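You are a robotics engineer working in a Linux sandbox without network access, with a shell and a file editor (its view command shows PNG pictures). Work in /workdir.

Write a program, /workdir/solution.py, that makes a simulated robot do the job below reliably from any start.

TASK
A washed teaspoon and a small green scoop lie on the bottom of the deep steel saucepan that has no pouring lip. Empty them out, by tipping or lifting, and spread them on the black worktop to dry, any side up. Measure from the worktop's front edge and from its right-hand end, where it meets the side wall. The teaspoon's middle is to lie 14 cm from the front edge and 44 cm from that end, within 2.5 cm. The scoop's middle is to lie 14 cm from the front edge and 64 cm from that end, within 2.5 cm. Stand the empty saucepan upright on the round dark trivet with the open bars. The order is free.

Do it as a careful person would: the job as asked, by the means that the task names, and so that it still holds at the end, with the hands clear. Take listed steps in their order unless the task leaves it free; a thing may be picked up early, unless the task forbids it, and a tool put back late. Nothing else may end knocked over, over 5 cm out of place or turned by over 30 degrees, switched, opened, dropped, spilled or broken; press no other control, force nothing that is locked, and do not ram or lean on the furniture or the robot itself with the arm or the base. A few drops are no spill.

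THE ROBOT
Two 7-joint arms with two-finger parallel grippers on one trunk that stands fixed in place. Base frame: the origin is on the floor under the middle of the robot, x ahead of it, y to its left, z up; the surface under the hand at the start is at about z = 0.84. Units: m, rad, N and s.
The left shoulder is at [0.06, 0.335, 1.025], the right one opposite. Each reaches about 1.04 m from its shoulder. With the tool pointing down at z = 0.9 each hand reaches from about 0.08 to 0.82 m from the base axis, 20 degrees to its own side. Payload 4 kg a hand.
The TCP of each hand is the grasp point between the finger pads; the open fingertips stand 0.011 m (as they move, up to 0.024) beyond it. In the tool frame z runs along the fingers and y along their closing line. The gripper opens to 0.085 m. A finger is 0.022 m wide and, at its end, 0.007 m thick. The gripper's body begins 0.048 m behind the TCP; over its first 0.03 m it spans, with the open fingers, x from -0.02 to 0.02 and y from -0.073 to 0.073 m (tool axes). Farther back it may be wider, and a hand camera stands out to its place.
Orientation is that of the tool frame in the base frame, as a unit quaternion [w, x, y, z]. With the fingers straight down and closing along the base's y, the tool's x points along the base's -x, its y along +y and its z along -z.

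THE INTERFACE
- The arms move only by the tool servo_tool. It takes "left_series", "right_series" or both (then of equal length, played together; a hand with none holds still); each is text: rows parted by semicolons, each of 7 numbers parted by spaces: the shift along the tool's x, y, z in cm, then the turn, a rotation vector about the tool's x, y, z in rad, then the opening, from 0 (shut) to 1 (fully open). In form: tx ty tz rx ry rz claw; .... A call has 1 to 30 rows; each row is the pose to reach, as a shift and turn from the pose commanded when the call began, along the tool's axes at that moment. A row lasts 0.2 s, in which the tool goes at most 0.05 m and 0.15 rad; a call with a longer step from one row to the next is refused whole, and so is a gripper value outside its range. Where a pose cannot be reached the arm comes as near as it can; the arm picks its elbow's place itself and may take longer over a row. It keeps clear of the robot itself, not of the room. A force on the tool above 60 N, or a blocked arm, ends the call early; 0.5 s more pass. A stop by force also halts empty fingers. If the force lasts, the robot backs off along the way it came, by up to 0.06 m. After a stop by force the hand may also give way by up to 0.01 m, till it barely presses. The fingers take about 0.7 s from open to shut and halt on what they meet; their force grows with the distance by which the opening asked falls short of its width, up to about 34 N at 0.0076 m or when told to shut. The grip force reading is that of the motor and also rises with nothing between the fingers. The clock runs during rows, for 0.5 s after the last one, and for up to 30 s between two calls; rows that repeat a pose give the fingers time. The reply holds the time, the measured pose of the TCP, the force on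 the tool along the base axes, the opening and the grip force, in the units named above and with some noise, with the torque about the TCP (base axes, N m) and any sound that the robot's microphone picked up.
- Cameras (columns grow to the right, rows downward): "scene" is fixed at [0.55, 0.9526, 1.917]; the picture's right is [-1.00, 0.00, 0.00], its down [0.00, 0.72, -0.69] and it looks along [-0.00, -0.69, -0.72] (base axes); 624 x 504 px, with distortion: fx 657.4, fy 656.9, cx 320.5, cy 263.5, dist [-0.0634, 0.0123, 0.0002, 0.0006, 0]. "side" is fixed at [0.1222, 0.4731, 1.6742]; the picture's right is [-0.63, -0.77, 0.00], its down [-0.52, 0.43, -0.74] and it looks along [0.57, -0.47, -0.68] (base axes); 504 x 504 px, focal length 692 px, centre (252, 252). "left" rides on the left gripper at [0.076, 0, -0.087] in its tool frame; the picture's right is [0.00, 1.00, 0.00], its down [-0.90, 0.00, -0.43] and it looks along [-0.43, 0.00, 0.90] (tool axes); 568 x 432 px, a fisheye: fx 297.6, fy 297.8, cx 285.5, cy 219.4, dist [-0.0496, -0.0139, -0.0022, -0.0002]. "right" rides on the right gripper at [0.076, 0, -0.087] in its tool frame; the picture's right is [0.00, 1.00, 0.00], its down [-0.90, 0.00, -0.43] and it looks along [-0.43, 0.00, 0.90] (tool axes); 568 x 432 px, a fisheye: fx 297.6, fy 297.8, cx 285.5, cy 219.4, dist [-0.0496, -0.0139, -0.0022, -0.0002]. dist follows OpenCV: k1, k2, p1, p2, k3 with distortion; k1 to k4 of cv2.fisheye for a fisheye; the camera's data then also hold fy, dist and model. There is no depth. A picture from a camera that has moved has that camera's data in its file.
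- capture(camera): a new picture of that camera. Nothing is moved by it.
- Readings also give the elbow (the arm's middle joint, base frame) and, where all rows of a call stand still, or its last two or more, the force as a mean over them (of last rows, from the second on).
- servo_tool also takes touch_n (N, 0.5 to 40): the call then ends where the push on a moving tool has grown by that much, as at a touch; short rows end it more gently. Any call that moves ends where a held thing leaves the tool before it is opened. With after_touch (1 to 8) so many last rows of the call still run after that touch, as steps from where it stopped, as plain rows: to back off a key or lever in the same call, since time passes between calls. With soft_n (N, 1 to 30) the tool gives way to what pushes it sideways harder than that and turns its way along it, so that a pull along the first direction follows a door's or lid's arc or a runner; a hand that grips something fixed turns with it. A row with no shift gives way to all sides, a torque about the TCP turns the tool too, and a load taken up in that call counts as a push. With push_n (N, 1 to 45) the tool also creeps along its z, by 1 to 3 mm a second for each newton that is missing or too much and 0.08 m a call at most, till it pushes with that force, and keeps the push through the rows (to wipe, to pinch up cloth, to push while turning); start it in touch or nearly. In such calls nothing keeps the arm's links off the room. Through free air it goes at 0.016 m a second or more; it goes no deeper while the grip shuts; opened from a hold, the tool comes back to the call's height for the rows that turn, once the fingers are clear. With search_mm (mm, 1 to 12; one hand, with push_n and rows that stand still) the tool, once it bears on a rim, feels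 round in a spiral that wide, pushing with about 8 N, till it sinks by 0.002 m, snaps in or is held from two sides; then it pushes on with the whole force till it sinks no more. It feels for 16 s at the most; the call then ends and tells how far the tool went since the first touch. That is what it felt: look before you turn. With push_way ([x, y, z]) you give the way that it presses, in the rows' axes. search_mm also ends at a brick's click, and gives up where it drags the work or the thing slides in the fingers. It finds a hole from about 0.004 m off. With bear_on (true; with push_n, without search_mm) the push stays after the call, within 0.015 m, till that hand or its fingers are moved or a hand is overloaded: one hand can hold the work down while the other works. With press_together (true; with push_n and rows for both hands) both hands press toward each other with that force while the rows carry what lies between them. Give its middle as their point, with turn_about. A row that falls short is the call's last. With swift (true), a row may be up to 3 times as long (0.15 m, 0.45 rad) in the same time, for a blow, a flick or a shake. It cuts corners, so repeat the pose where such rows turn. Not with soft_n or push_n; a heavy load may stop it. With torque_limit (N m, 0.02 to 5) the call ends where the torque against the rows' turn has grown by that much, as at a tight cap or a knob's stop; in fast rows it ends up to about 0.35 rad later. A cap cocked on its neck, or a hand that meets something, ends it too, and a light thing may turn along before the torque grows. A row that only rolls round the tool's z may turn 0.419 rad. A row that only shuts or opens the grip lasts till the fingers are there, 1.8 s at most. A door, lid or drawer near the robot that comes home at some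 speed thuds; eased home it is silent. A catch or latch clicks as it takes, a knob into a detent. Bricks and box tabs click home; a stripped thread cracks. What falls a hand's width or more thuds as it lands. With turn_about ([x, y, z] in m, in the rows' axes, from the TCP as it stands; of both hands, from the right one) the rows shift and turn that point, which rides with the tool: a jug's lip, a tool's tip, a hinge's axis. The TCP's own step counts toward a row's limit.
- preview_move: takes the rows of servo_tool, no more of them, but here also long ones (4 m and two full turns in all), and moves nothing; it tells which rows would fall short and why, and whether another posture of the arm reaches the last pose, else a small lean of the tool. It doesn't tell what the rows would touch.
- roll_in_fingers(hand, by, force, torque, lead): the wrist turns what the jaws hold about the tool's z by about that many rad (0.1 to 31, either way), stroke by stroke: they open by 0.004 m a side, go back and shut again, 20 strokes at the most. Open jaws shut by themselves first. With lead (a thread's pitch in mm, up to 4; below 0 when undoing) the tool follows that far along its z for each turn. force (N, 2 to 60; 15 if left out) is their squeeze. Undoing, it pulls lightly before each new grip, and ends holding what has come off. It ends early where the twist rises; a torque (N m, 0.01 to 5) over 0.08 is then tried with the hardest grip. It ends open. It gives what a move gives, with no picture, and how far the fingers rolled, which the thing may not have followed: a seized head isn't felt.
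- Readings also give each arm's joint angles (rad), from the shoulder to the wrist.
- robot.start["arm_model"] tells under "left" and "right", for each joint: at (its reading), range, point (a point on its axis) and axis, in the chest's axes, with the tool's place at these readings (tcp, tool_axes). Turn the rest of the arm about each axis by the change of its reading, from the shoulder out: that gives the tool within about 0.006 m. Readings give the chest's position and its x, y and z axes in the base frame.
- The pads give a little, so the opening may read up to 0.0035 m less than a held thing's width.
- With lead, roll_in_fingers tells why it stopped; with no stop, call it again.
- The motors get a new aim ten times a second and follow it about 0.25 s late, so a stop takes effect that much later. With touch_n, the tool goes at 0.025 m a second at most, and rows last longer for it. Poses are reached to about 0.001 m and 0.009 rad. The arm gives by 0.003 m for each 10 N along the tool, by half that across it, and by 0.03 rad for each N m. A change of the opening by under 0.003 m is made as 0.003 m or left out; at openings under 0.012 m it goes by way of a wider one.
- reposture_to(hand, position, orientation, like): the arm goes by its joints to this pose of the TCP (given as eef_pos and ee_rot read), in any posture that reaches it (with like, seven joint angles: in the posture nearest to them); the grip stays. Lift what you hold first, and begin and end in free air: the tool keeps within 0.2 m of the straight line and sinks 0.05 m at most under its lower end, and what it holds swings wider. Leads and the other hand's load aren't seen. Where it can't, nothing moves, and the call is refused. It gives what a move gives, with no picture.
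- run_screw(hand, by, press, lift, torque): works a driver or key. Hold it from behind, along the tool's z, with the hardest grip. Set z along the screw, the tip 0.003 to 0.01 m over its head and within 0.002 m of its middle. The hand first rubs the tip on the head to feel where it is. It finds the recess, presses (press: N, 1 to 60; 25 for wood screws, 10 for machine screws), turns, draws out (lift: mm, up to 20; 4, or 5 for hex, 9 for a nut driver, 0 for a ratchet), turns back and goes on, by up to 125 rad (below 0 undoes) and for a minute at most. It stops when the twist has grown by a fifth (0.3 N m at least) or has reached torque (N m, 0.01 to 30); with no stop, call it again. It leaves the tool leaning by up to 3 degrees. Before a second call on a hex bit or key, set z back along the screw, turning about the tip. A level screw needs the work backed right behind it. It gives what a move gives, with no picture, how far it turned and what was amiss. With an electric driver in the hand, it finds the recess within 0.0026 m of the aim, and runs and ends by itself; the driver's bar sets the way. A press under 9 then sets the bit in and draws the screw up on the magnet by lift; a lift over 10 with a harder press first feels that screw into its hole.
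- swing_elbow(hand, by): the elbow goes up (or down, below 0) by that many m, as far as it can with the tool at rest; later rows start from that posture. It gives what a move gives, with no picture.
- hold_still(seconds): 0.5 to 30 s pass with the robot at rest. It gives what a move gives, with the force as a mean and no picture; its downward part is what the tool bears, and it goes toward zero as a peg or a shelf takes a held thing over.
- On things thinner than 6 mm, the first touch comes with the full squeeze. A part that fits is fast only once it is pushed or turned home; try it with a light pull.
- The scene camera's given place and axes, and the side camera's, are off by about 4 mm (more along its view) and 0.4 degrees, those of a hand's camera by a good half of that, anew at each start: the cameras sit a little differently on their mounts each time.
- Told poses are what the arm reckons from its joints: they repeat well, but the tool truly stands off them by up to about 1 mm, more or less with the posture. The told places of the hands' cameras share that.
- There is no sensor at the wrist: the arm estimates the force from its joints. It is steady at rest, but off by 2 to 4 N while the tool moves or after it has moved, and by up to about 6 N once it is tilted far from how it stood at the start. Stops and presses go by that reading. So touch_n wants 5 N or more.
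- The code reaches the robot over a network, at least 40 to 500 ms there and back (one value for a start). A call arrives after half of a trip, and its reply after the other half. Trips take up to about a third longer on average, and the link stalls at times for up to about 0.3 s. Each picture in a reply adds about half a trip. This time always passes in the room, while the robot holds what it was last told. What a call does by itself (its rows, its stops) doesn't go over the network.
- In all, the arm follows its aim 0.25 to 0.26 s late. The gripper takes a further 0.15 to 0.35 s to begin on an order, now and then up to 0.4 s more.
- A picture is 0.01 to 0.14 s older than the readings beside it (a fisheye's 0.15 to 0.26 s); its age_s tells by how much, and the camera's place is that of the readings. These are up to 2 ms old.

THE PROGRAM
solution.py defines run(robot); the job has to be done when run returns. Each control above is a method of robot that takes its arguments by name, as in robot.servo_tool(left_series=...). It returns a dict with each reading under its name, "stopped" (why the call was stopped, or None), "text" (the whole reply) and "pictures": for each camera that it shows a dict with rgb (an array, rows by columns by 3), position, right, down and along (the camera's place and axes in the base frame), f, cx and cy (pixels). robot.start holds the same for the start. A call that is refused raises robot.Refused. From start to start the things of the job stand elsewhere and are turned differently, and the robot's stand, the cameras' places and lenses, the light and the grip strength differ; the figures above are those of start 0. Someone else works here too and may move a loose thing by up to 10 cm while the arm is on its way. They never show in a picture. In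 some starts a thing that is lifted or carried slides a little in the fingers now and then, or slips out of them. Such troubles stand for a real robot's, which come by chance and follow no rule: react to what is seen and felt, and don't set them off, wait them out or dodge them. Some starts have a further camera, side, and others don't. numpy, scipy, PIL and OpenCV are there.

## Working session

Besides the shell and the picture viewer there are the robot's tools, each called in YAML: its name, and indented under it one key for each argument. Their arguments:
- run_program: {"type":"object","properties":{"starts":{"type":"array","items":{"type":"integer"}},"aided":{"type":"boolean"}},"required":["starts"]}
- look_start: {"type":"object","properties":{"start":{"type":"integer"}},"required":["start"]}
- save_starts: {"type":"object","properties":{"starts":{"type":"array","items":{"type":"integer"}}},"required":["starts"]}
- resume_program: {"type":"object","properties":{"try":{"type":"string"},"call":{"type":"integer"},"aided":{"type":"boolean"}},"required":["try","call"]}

Start 0 reads:
clock: 0.0
left_eef_pos: [0.4057, 0.2155, 1.1355]
left_ee_rot: [-0.002, 0.0, 1.0, -0.001]
left_wrist_force: [0.0, 0.0, 0.0]
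left_moment: [0.0, 0.0, 0.0]
left_width: 0.0851
left_grip_force: 0.1
left_joint angles: [0.063, 0.134, -0.298, 1.435, 0.037, 1.581, 2.784]
left_elbow: [0.1151, 0.332, 1.4421]
right_eef_pos: [0.3587, -0.1141, 1.17]
right_ee_rot: [0.0, 0.001, 1.0, 0.0]
right_wrist_force: [0.0, 0.0, 0.0]
right_moment: [0.0, 0.0, 0.0]
right_width: 0.0851
right_grip_force: 0.1
right_joint angles: [0.552, 0.138, -0.086, 1.314, 0.012, 1.689, 2.505]
right_elbow: [0.1111, -0.3051, 1.4418]
chest position: [-0.0, 0.0, 1.0249]
chest axes: [[1.0, -0.0002, 0.0], [0.0002, 1.0, 0.0], [0.0, 0.0, 1.0]]
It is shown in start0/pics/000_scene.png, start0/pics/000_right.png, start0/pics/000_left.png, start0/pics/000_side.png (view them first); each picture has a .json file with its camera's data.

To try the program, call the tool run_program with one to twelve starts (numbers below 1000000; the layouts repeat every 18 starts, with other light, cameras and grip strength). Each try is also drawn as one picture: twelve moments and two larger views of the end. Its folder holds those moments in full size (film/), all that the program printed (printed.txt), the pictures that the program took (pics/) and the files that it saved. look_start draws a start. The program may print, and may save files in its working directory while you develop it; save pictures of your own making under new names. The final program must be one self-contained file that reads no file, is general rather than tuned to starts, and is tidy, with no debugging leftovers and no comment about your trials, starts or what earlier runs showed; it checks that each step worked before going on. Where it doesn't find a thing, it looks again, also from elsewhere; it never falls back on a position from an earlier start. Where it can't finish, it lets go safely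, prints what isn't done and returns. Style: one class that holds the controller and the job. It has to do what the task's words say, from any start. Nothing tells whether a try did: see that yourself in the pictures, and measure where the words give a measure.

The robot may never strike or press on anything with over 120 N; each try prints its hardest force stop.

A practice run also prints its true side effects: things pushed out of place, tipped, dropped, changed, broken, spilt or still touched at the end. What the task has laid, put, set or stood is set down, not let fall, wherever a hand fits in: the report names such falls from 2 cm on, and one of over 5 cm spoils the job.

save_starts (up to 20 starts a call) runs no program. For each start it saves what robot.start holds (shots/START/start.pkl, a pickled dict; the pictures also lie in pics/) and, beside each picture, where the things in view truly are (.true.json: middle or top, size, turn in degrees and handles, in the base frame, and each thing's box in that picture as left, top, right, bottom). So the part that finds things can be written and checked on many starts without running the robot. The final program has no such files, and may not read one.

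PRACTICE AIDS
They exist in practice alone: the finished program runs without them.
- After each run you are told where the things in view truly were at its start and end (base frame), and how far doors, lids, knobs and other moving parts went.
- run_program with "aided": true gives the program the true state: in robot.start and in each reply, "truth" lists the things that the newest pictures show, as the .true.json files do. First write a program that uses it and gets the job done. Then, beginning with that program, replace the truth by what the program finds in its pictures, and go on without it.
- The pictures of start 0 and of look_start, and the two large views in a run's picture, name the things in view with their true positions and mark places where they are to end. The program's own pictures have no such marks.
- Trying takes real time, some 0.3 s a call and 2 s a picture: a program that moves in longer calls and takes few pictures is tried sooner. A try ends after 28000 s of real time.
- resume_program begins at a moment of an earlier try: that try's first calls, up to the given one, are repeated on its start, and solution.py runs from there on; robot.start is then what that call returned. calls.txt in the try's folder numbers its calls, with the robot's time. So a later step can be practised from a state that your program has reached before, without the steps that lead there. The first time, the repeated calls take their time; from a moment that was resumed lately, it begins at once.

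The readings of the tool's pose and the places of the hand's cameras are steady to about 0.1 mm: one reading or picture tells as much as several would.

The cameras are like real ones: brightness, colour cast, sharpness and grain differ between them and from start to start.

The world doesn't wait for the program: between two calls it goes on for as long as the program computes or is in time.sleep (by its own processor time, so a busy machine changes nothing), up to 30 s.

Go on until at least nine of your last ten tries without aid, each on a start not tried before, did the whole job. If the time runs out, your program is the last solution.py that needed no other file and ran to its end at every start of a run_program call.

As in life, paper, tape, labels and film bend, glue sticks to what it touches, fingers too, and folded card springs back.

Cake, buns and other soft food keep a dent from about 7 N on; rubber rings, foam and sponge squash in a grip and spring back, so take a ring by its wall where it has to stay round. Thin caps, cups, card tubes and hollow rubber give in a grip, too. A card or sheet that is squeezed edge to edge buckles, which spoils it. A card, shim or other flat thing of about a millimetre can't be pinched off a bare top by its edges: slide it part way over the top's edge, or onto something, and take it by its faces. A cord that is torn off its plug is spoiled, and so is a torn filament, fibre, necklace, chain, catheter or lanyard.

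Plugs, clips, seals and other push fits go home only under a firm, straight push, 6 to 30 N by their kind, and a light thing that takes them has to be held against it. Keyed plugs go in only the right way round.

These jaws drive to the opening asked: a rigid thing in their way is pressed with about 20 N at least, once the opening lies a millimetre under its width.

```bash
cd /workdir; ls -laR . | head -50; nproc; free -g; python3 -c "import cv2, numpy, scipy; print(cv2.__version__, numpy.__version__, scipy.__version__)"; python3 --version; pip list 2>/dev/null
```

```text
.:
total 16
drwxr-xr-x  4 agent agent 4096 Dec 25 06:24 .
drwxr-xr-x 22 root  root  4096 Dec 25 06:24 ..
drwxr-xr-x  2 agent agent 4096 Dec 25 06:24 pics
drwxr-xr-x  3 agent agent 4096 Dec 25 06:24 start0

./pics:
total 8
drwxr-xr-x 2 agent agent 4096 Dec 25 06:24 .
drwxr-xr-x 4 agent agent 4096 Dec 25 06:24 ..

./start0:
total 12
drwxr-xr-x 3 agent agent 4096 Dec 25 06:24 .
drwxr-xr-x 4 agent agent 4096 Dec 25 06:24 ..
drwxr-xr-x 2 agent agent 4096 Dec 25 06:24 pics

./start0/pics:
total 1540
drwxr-xr-x 2 agent agent   4096 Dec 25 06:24 .
drwxr-xr-x 3 agent agent   4096 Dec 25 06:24 ..
-rw-r--r-- 1 agent agent    275 Jan  1  1970 000_left.json
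-rw-r--r-- 1 agent agent 334894 Jan  1  1970 000_left.png
-rw-r--r-- 1 agent agent    276 Jan  1  1970 000_right.json
-rw-r--r-- 1 agent agent 338360 Jan  1  1970 000_right.png
-rw-r--r-- 1 agent agent    270 Jan  1  1970 000_scene.json
-rw-r--r-- 1 agent agent 486434 Jan  1  1970 000_scene.png
-rw-r--r-- 1 agent agent    199 Jan  1  1970 000_side.json
-rw-r--r-- 1 agent agent 386417 Jan  1  1970 000_side.png
2
               total        used        free      shared  buff/cache   available
Mem:               3           0           3           0           0           3
Swap:              0           0           0
4.12.0 2.3.5 1.16.1
Python 3.13.15
```

View /workdir/start0/pics/000_scene.png

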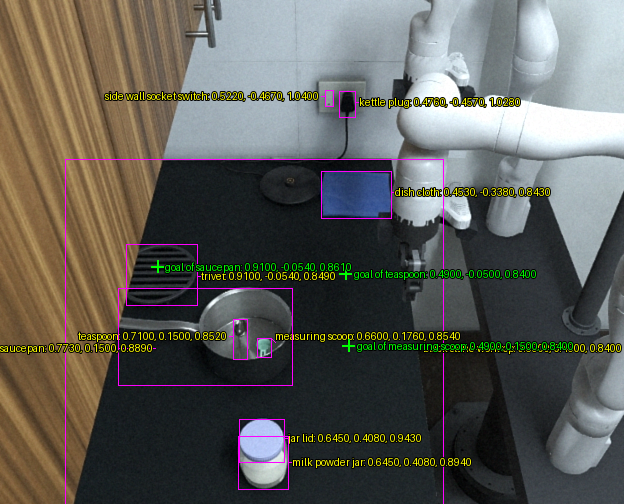

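View /workdir/start0/pics/000_right.png

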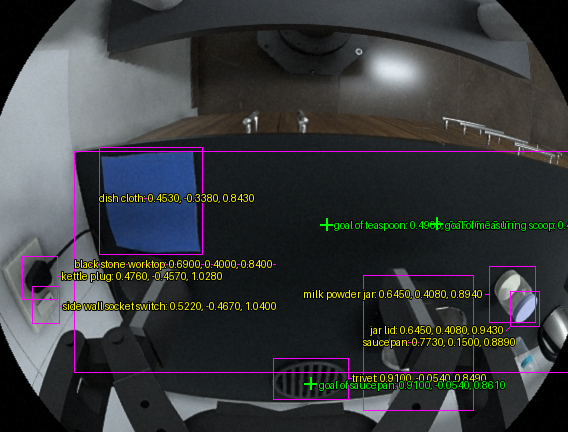

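View /workdir/start0/pics/000_left.png

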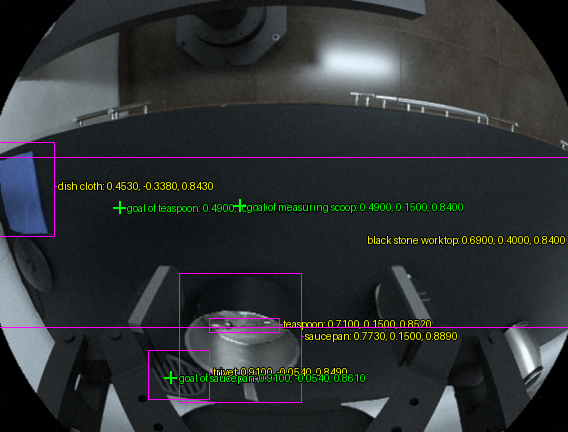

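View /workdir/start0/pics/000_side.png

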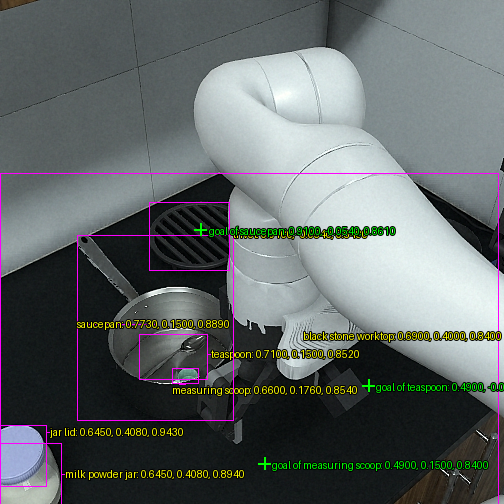

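save_starts:
  starts: [0,1,2,3,4,5,6,7,8,9,10,11,12,13,14,15,16,17]

```text
shots/0: start.pkl, pics/000_scene.true.json, pics/000_right.true.json, pics/000_left.true.json, pics/000_side.true.json
shots/1: start.pkl, pics/000_scene.true.json, pics/000_right.true.json, pics/000_left.true.json, pics/000_side.true.json
shots/2: start.pkl, pics/000_scene.true.json, pics/000_right.true.json, pics/000_left.true.json, pics/000_side.true.json
shots/3: start.pkl, pics/000_scene.true.json, pics/000_right.true.json, pics/000_left.true.json, pics/000_side.true.json
shots/4: start.pkl, pics/000_scene.true.json, pics/000_right.true.json, pics/000_left.true.json, pics/000_side.true.json
shots/5: start.pkl, pics/000_scene.true.json, pics/000_right.true.json, pics/000_left.true.json, pics/000_side.true.json
shots/6: start.pkl, pics/000_scene.true.json, pics/000_right.true.json, pics/000_left.true.json, pics/000_side.true.json
shots/7: start.pkl, pics/000_scene.true.json, pics/000_right.true.json, pics/000_left.true.json, pics/000_side.true.json
shots/8: start.pkl, pics/000_scene.true.json, pics/000_right.true.json, pics/000_left.true.json, pics/000_side.true.json
shots/9: start.pkl, pics/000_scene.true.json, pics/000_right.true.json, pics/000_left.true.json, pics/000_side.true.json
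shots/10: start.pkl, pics/000_scene.true.json, pics/000_right.true.json, pics/000_left.true.json, pics/000_side.true.json
shots/11: start.pkl, pics/000_scene.true.json, pics/000_right.true.json, pics/000_left.true.json, pics/000_side.true.json
shots/12: start.pkl, pics/000_scene.true.json, pics/000_right.true.json, pics/000_left.true.json, pics/000_side.true.json
shots/13: start.pkl, pics/000_scene.true.json, pics/000_right.true.json, pics/000_left.true.json, pics/000_side.true.json
shots/14: start.pkl, pics/000_scene.true.json, pics/000_right.true.json, pics/000_left.true.json, pics/000_side.true.json
shots/15: start.pkl, pics/000_scene.true.json, pics/000_right.true.json, pics/000_left.true.json, pics/000_side.true.json
shots/16: start.pkl, pics/000_scene.true.json, pics/000_right.true.json, pics/000_left.true.json, pics/000_side.true.json
shots/17: start.pkl, pics/000_scene.true.json, pics/000_right.true.json, pics/000_left.true.json, pics/000_side.true.json
```

```bash
cd /workdir; cat start0/pics/*.json; ls -R shots | head -40
```

```text
{"position": [0.3306, 0.216, 1.2237], "right": [-0.0011, 1.0, -0.0022], "down": [0.9044, 0.0019, 0.4268], "along": [0.4268, -0.0015, -0.9043], "f": 297.6, "cx": 285.5, "cy": 219.4, "fy": 297.8, "dist": [-0.0496, -0.0139, -0.0022, -0.0002], "model": "fisheye", "age_s": 0.244}{"position": [0.2835, -0.1146, 1.2565], "right": [-0.0005, 1.0, -0.0012], "down": [0.9027, 0.001, 0.4304], "along": [0.4304, -0.0008, -0.9027], "f": 297.6, "cx": 285.5, "cy": 219.4, "fy": 297.8, "dist": [-0.0496, -0.0139, -0.0022, -0.0002], "model": "fisheye", "age_s": 0.193}{"position": [0.55, 0.9526, 1.917], "right": [-1.0, 0.0035, 0.0], "down": [0.0025, 0.7218, -0.6921], "along": [-0.0024, -0.6921, -0.7218], "f": 657.4, "cx": 320.5, "cy": 263.5, "fy": 656.9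, "dist": [-0.0634, 0.0123, 0.0002, 0.0006, 0], "model": "radial", "age_s": 0.104}{"position": [0.1222, 0.4731, 1.6742], "right": [-0.6341, -0.7732, 0.0], "down": [-0.5238, 0.4295, -0.7356], "along": [0.5688, -0.4665, -0.6774], "f": 692.4, "cx": 252.0, "cy": 252.0, "age_s": 0.109}shots:
0
1
10
11
12
13
14
15
16
17
2
3
4
5
6
7
8
9

shots/0:
pics
start.pkl

shots/0/pics:
000_left.json
000_left.png
000_left.true.json
000_right.json
000_right.png
000_right.true.json
000_scene.json
000_scene.png
000_scene.true.json
000_side.json
000_side.png
000_side.true.json

shots/1:
pics
```

```bash
cd /workdir; cat shots/0/pics/000_scene.true.json; echo; python3 -c "
import pickle
d=pickle.load(open('shots/0/start.pkl','rb'))
for k,v in d.items():
    if k=='pictures':
        for c,p in v.items(): print(c,{a:(b if a!='rgb' else b.shape) for a,b in p.items()})
    else: print(k,repr(v))
"
```

```text
{"time_s": 0.0, "things": [{"name": "teaspoon", "centre": [0.71, 0.15, 0.852], "size": [0.14, 0.029, 0.014], "yaw": -90.0, "tilt": 0, "foot_top_z": [0.845, 0.859], "handles": [[0.71, 0.169, 0.852]], "box": [233, 319, 247, 359]}, {"name": "black stone worktop", "top": [0.69, 0.4, 0.84], "size": [1.24, 0.6], "yaw": -90.0, "box": [65, 159, 443, 533]}, {"name": "measuring scoop", "centre": [0.66, 0.176, 0.854], "size": [0.08, 0.028, 0.018], "yaw": -90.0, "tilt": 0, "foot_top_z": [0.845, 0.863], "handles": [[0.66, 0.198, 0.861]], "box": [257, 338, 271, 357]}, {"name": "saucepan", "centre": [0.773, 0.15, 0.889], "size": [0.344, 0.178, 0.097], "yaw": 0.0, "tilt": 0, "foot_top_z": [0.84, 0.937], "handles": [[0.883, 0.15, 0.925]], "box": [118, 288, 292, 385]}, {"name": "trivet", "centre": [0.91, -0.054, 0.849], "size": [0.18, 0.18, 0.018], "yaw": 1.0, "tilt": 0, "foot_top_z": [0.84, 0.858], "box":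 [126, 244, 197, 305]}, {"name": "jar lid", "centre": [0.645, 0.408, 0.943], "size": [0.072, 0.071, 0.016], "yaw": -90.0, "tilt": 0, "foot_top_z": [0.935, 0.951], "box": [239, 419, 284, 462]}, {"name": "kettle plug", "centre": [0.476, -0.457, 1.028], "size": [0.038, 0.065, 0.021], "yaw": 180.0, "tilt": 90, "foot_top_z": [0.996, 1.061], "box": [339, 91, 355, 117]}, {"name": "milk powder jar", "centre": [0.645, 0.408, 0.894], "size": [0.082, 0.082, 0.108], "yaw": -90.0, "tilt": 0, "foot_top_z": [0.84, 0.948], "box": [238, 436, 288, 489]}, {"name": "dish cloth", "centre": [0.453, -0.338, 0.843], "corners": [[0.537, -0.255, 0.843], [0.369, -0.248, 0.843], [0.363, -0.417, 0.843], [0.532, -0.424, 0.844]], "top_z": 0.845, "own_corners": [[0.369, -0.248, 0.843], [0.363, -0.417, 0.843], [0.532, -0.424, 0.844], [0.537, -0.255, 0.843]], "lies_open": 1.0, "box": [321, 171, 391, 218]}, {"name": "side wall socket switch", "centre": [0.522, -0.467, 1.04], "handles": [[0.522, -0.463, 1.025], [0.522, -0.465, 1.055]], "moves": "turns", "axis": [-1.0, 0.0, 0.0], "pivot": [0.522, -0.469, 1.04], "now": 0.0, "shut_open": [0.0, 10.0], "box": [325, 90, 333, 106]}]}
stopped None
text 'clock: 0.0\nleft_eef_pos: [0.4057, 0.2155, 1.1355]\nleft_ee_rot: [-0.002, 0.0, 1.0, -0.001]\nleft_wrist_force: [0.0, 0.0, 0.0]\nleft_moment: [0.0, 0.0, 0.0]\nleft_width: 0.0851\nleft_grip_force: 0.1\nleft_joint angles: [0.063, 0.134, -0.298, 1.435, 0.037, 1.581, 2.784]\nleft_elbow: [0.1151, 0.332, 1.4421]\nright_eef_pos: [0.3587, -0.1141, 1.17]\nright_ee_rot: [0.0, 0.001, 1.0, 0.0]\nright_wrist_force: [0.0, 0.0, 0.0]\nright_moment: [0.0, 0.0, 0.0]\nright_width: 0.0851\nright_grip_force: 0.1\nright_joint angles: [0.552, 0.138, -0.086, 1.314, 0.012, 1.689, 2.505]\nright_elbow: [0.1111, -0.3051, 1.4418]\nchest position: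 [-0.0, 0.0, 1.0249]\nchest axes: [[1.0, -0.0002, 0.0], [0.0002, 1.0, 0.0], [0.0, 0.0, 1.0]]'
clock 0.0
left_eef_pos [0.4057, 0.2155, 1.1355]
left_ee_rot [-0.002, 0.0, 1.0, -0.001]
left_wrist_force [0.0, 0.0, 0.0]
left_moment [0.0, 0.0, 0.0]
left_width 0.0851
left_grip_force 0.1
left_joint angles [0.063, 0.134, -0.298, 1.435, 0.037, 1.581, 2.784]
left_elbow [0.1151, 0.332, 1.4421]
right_eef_pos [0.3587, -0.1141, 1.17]
right_ee_rot [0.0, 0.001, 1.0, 0.0]
right_wrist_force [0.0, 0.0, 0.0]
right_moment [0.0, 0.0, 0.0]
right_width 0.0851
right_grip_force 0.1
right_joint angles [0.552, 0.138, -0.086, 1.314, 0.012, 1.689, 2.505]
right_elbow [0.1111, -0.3051, 1.4418]
chest position [-0.0, 0.0, 1.0249]
chest axes [[1.0, -0.0002, 0.0], [0.0002, 1.0, 0.0], [0.0, 0.0, 1.0]]
scene {'position': array([0.55  , 0.9526, 1.917 ]), 'right': array([-1.    ,  0.0035,  0.    ]), 'down': array([ 0.0025,  0.7218, -0.6921]), 'along': array([-0.0024, -0.6921, -0.7218]), 'f': 657.4, 'cx': 320.5, 'cy': 263.5, 'fy': 656.9, 'dist': array([-0.0634,  0.0123,  0.0002,  0.0006,  0.    ]), 'model': 'radial', 'age_s': 0.104, 'rgb': (504, 624, 3)}
right {'position': array([ 0.2835, -0.1146,  1.2565]), 'right': array([-5.0e-04,  1.0e+00, -1.2e-03]), 'down': array([0.9027, 0.001 , 0.4304]), 'along': array([ 4.304e-01, -8.000e-04, -9.027e-01]), 'f': 297.6, 'cx': 285.5, 'cy': 219.4, 'fy': 297.8, 'dist': array([-0.0496, -0.0139, -0.0022, -0.0002]), 'model': 'fisheye', 'age_s': 0.193, 'rgb': (432, 568, 3)}
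left {'position': array([0.3306, 0.216 , 1.2237]), 'right': array([-0.0011,  1.    , -0.0022]), 'down': array([0.9044, 0.0019, 0.4268]), 'along': array([ 0.4268, -0.0015, -0.9043]), 'f': 297.6, 'cx': 285.5, 'cy': 219.4, 'fy': 297.8, 'dist': array([-0.0496, -0.0139, -0.0022, -0.0002]), 'model': 'fisheye', 'age_s': 0.244, 'rgb': (432, 568, 3)}
side {'position': array([0.1222, 0.4731, 1.6742]), 'right': array([-0.6341, -0.7732,  0.    ]), 'down': array([-0.5238,  0.4295, -0.7356]), 'along': array([ 0.5688, -0.4665, -0.6774]), 'f': 692.4, 'cx': 252.0, 'cy': 252.0, 'age_s': 0.109, 'rgb': (504, 504, 3)}
arm_model {'left': {'at': [0.06196, 0.13439, -0.29915, 1.43396, 0.03752, 1.58214, 2.78345], 'range': [[-3.05433, 3.05433], [-2.19911, 2.19911], [-3.05433, 3.05433], [0.03491, 2.53073], [-3.05433, 3.05433], [-2.04204, 2.04204], [-3.05433, 3.05433]], 'point': [[0.06, 0.33, -0.1284], [0.0603, 0.3354, 0.0], [0.0889, 0.34, 0.2085], [0.1148, 0.3323, 0.4172], [0.3077, 0.2532, 0.4192], [0.4069, 0.2159, 0.4201], [0.4062, 0.2156, 0.2526]], 'axis': [[0.0, 0.0, -1.0], [0.0619, 0.9981, 0.0], [0.1338, -0.0083, 0.991], [0.3506, 0.9357, -0.0395], [0.9365, -0.3506, 0.0084], [0.3506, 0.9365, -0.002], [-0.0035, -0.0009, -1.0]], 'slides': [False, False, False, False, False, False, False], 'tcp': [0.4057, 0.2155, 0.1106], 'tool_axes': [[-1.0, 0.0001, 0.0035], [0.0001, 1.0, -0.0009], [-0.0035, -0.0009, -1.0]]}, 'right': {'at': [0.55135, 0.13701, -0.08622, 1.31423, 0.01169, 1.69035, 2.50507], 'range': [[-3.05433, 3.05433], [-2.19911, 2.19911], [-3.05433, 3.05433], [0.03491, 2.53073], [-3.05433, 3.05433], [-2.04204, 2.04204], [-3.05433, 3.05433]], 'point': [[0.06, -0.33, -0.1284], [0.0628, -0.3346, 0.0], [0.0906, -0.325, 0.2084], [0.1113, -0.3048, 0.4169], [0.2741, -0.1768, 0.4419], [0.3586, -0.1143,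 0.4546], [0.3585, -0.114, 0.2872]], 'axis': [[0.0, 0.0, 1.0], [-0.5239, 0.8518, 0.0], [-0.1163, -0.0716, -0.9906], [-0.5947, 0.8039, 0.0118], [-0.799, -0.5893, -0.1197], [-0.5936, 0.8048, 0.0002], [-0.0003, -0.0004, 1.0]], 'slides': [False, False, False, False, False, False, False], 'tcp': [0.3586, -0.114, 0.1451], 'tool_axes': [[-1.0, 0.001, -0.0003], [0.001, 1.0, 0.0004], [0.0003, 0.0004, -1.0]]}}
```

```bash
cd /workdir; python3 -c "
import cv2,numpy as np
for g in range(3):
    ims=[cv2.resize(cv2.imread(f'shots/{i}/pics/000_scene.png'),(624,504)) for i in range(g*6,g*6+6)]
    cv2.imwrite(f'/tmp/sc{g}.png',np.vstack([np.hstack(ims[:3]),np.hstack(ims[3:])]))
"
```

```text
(no output)
```

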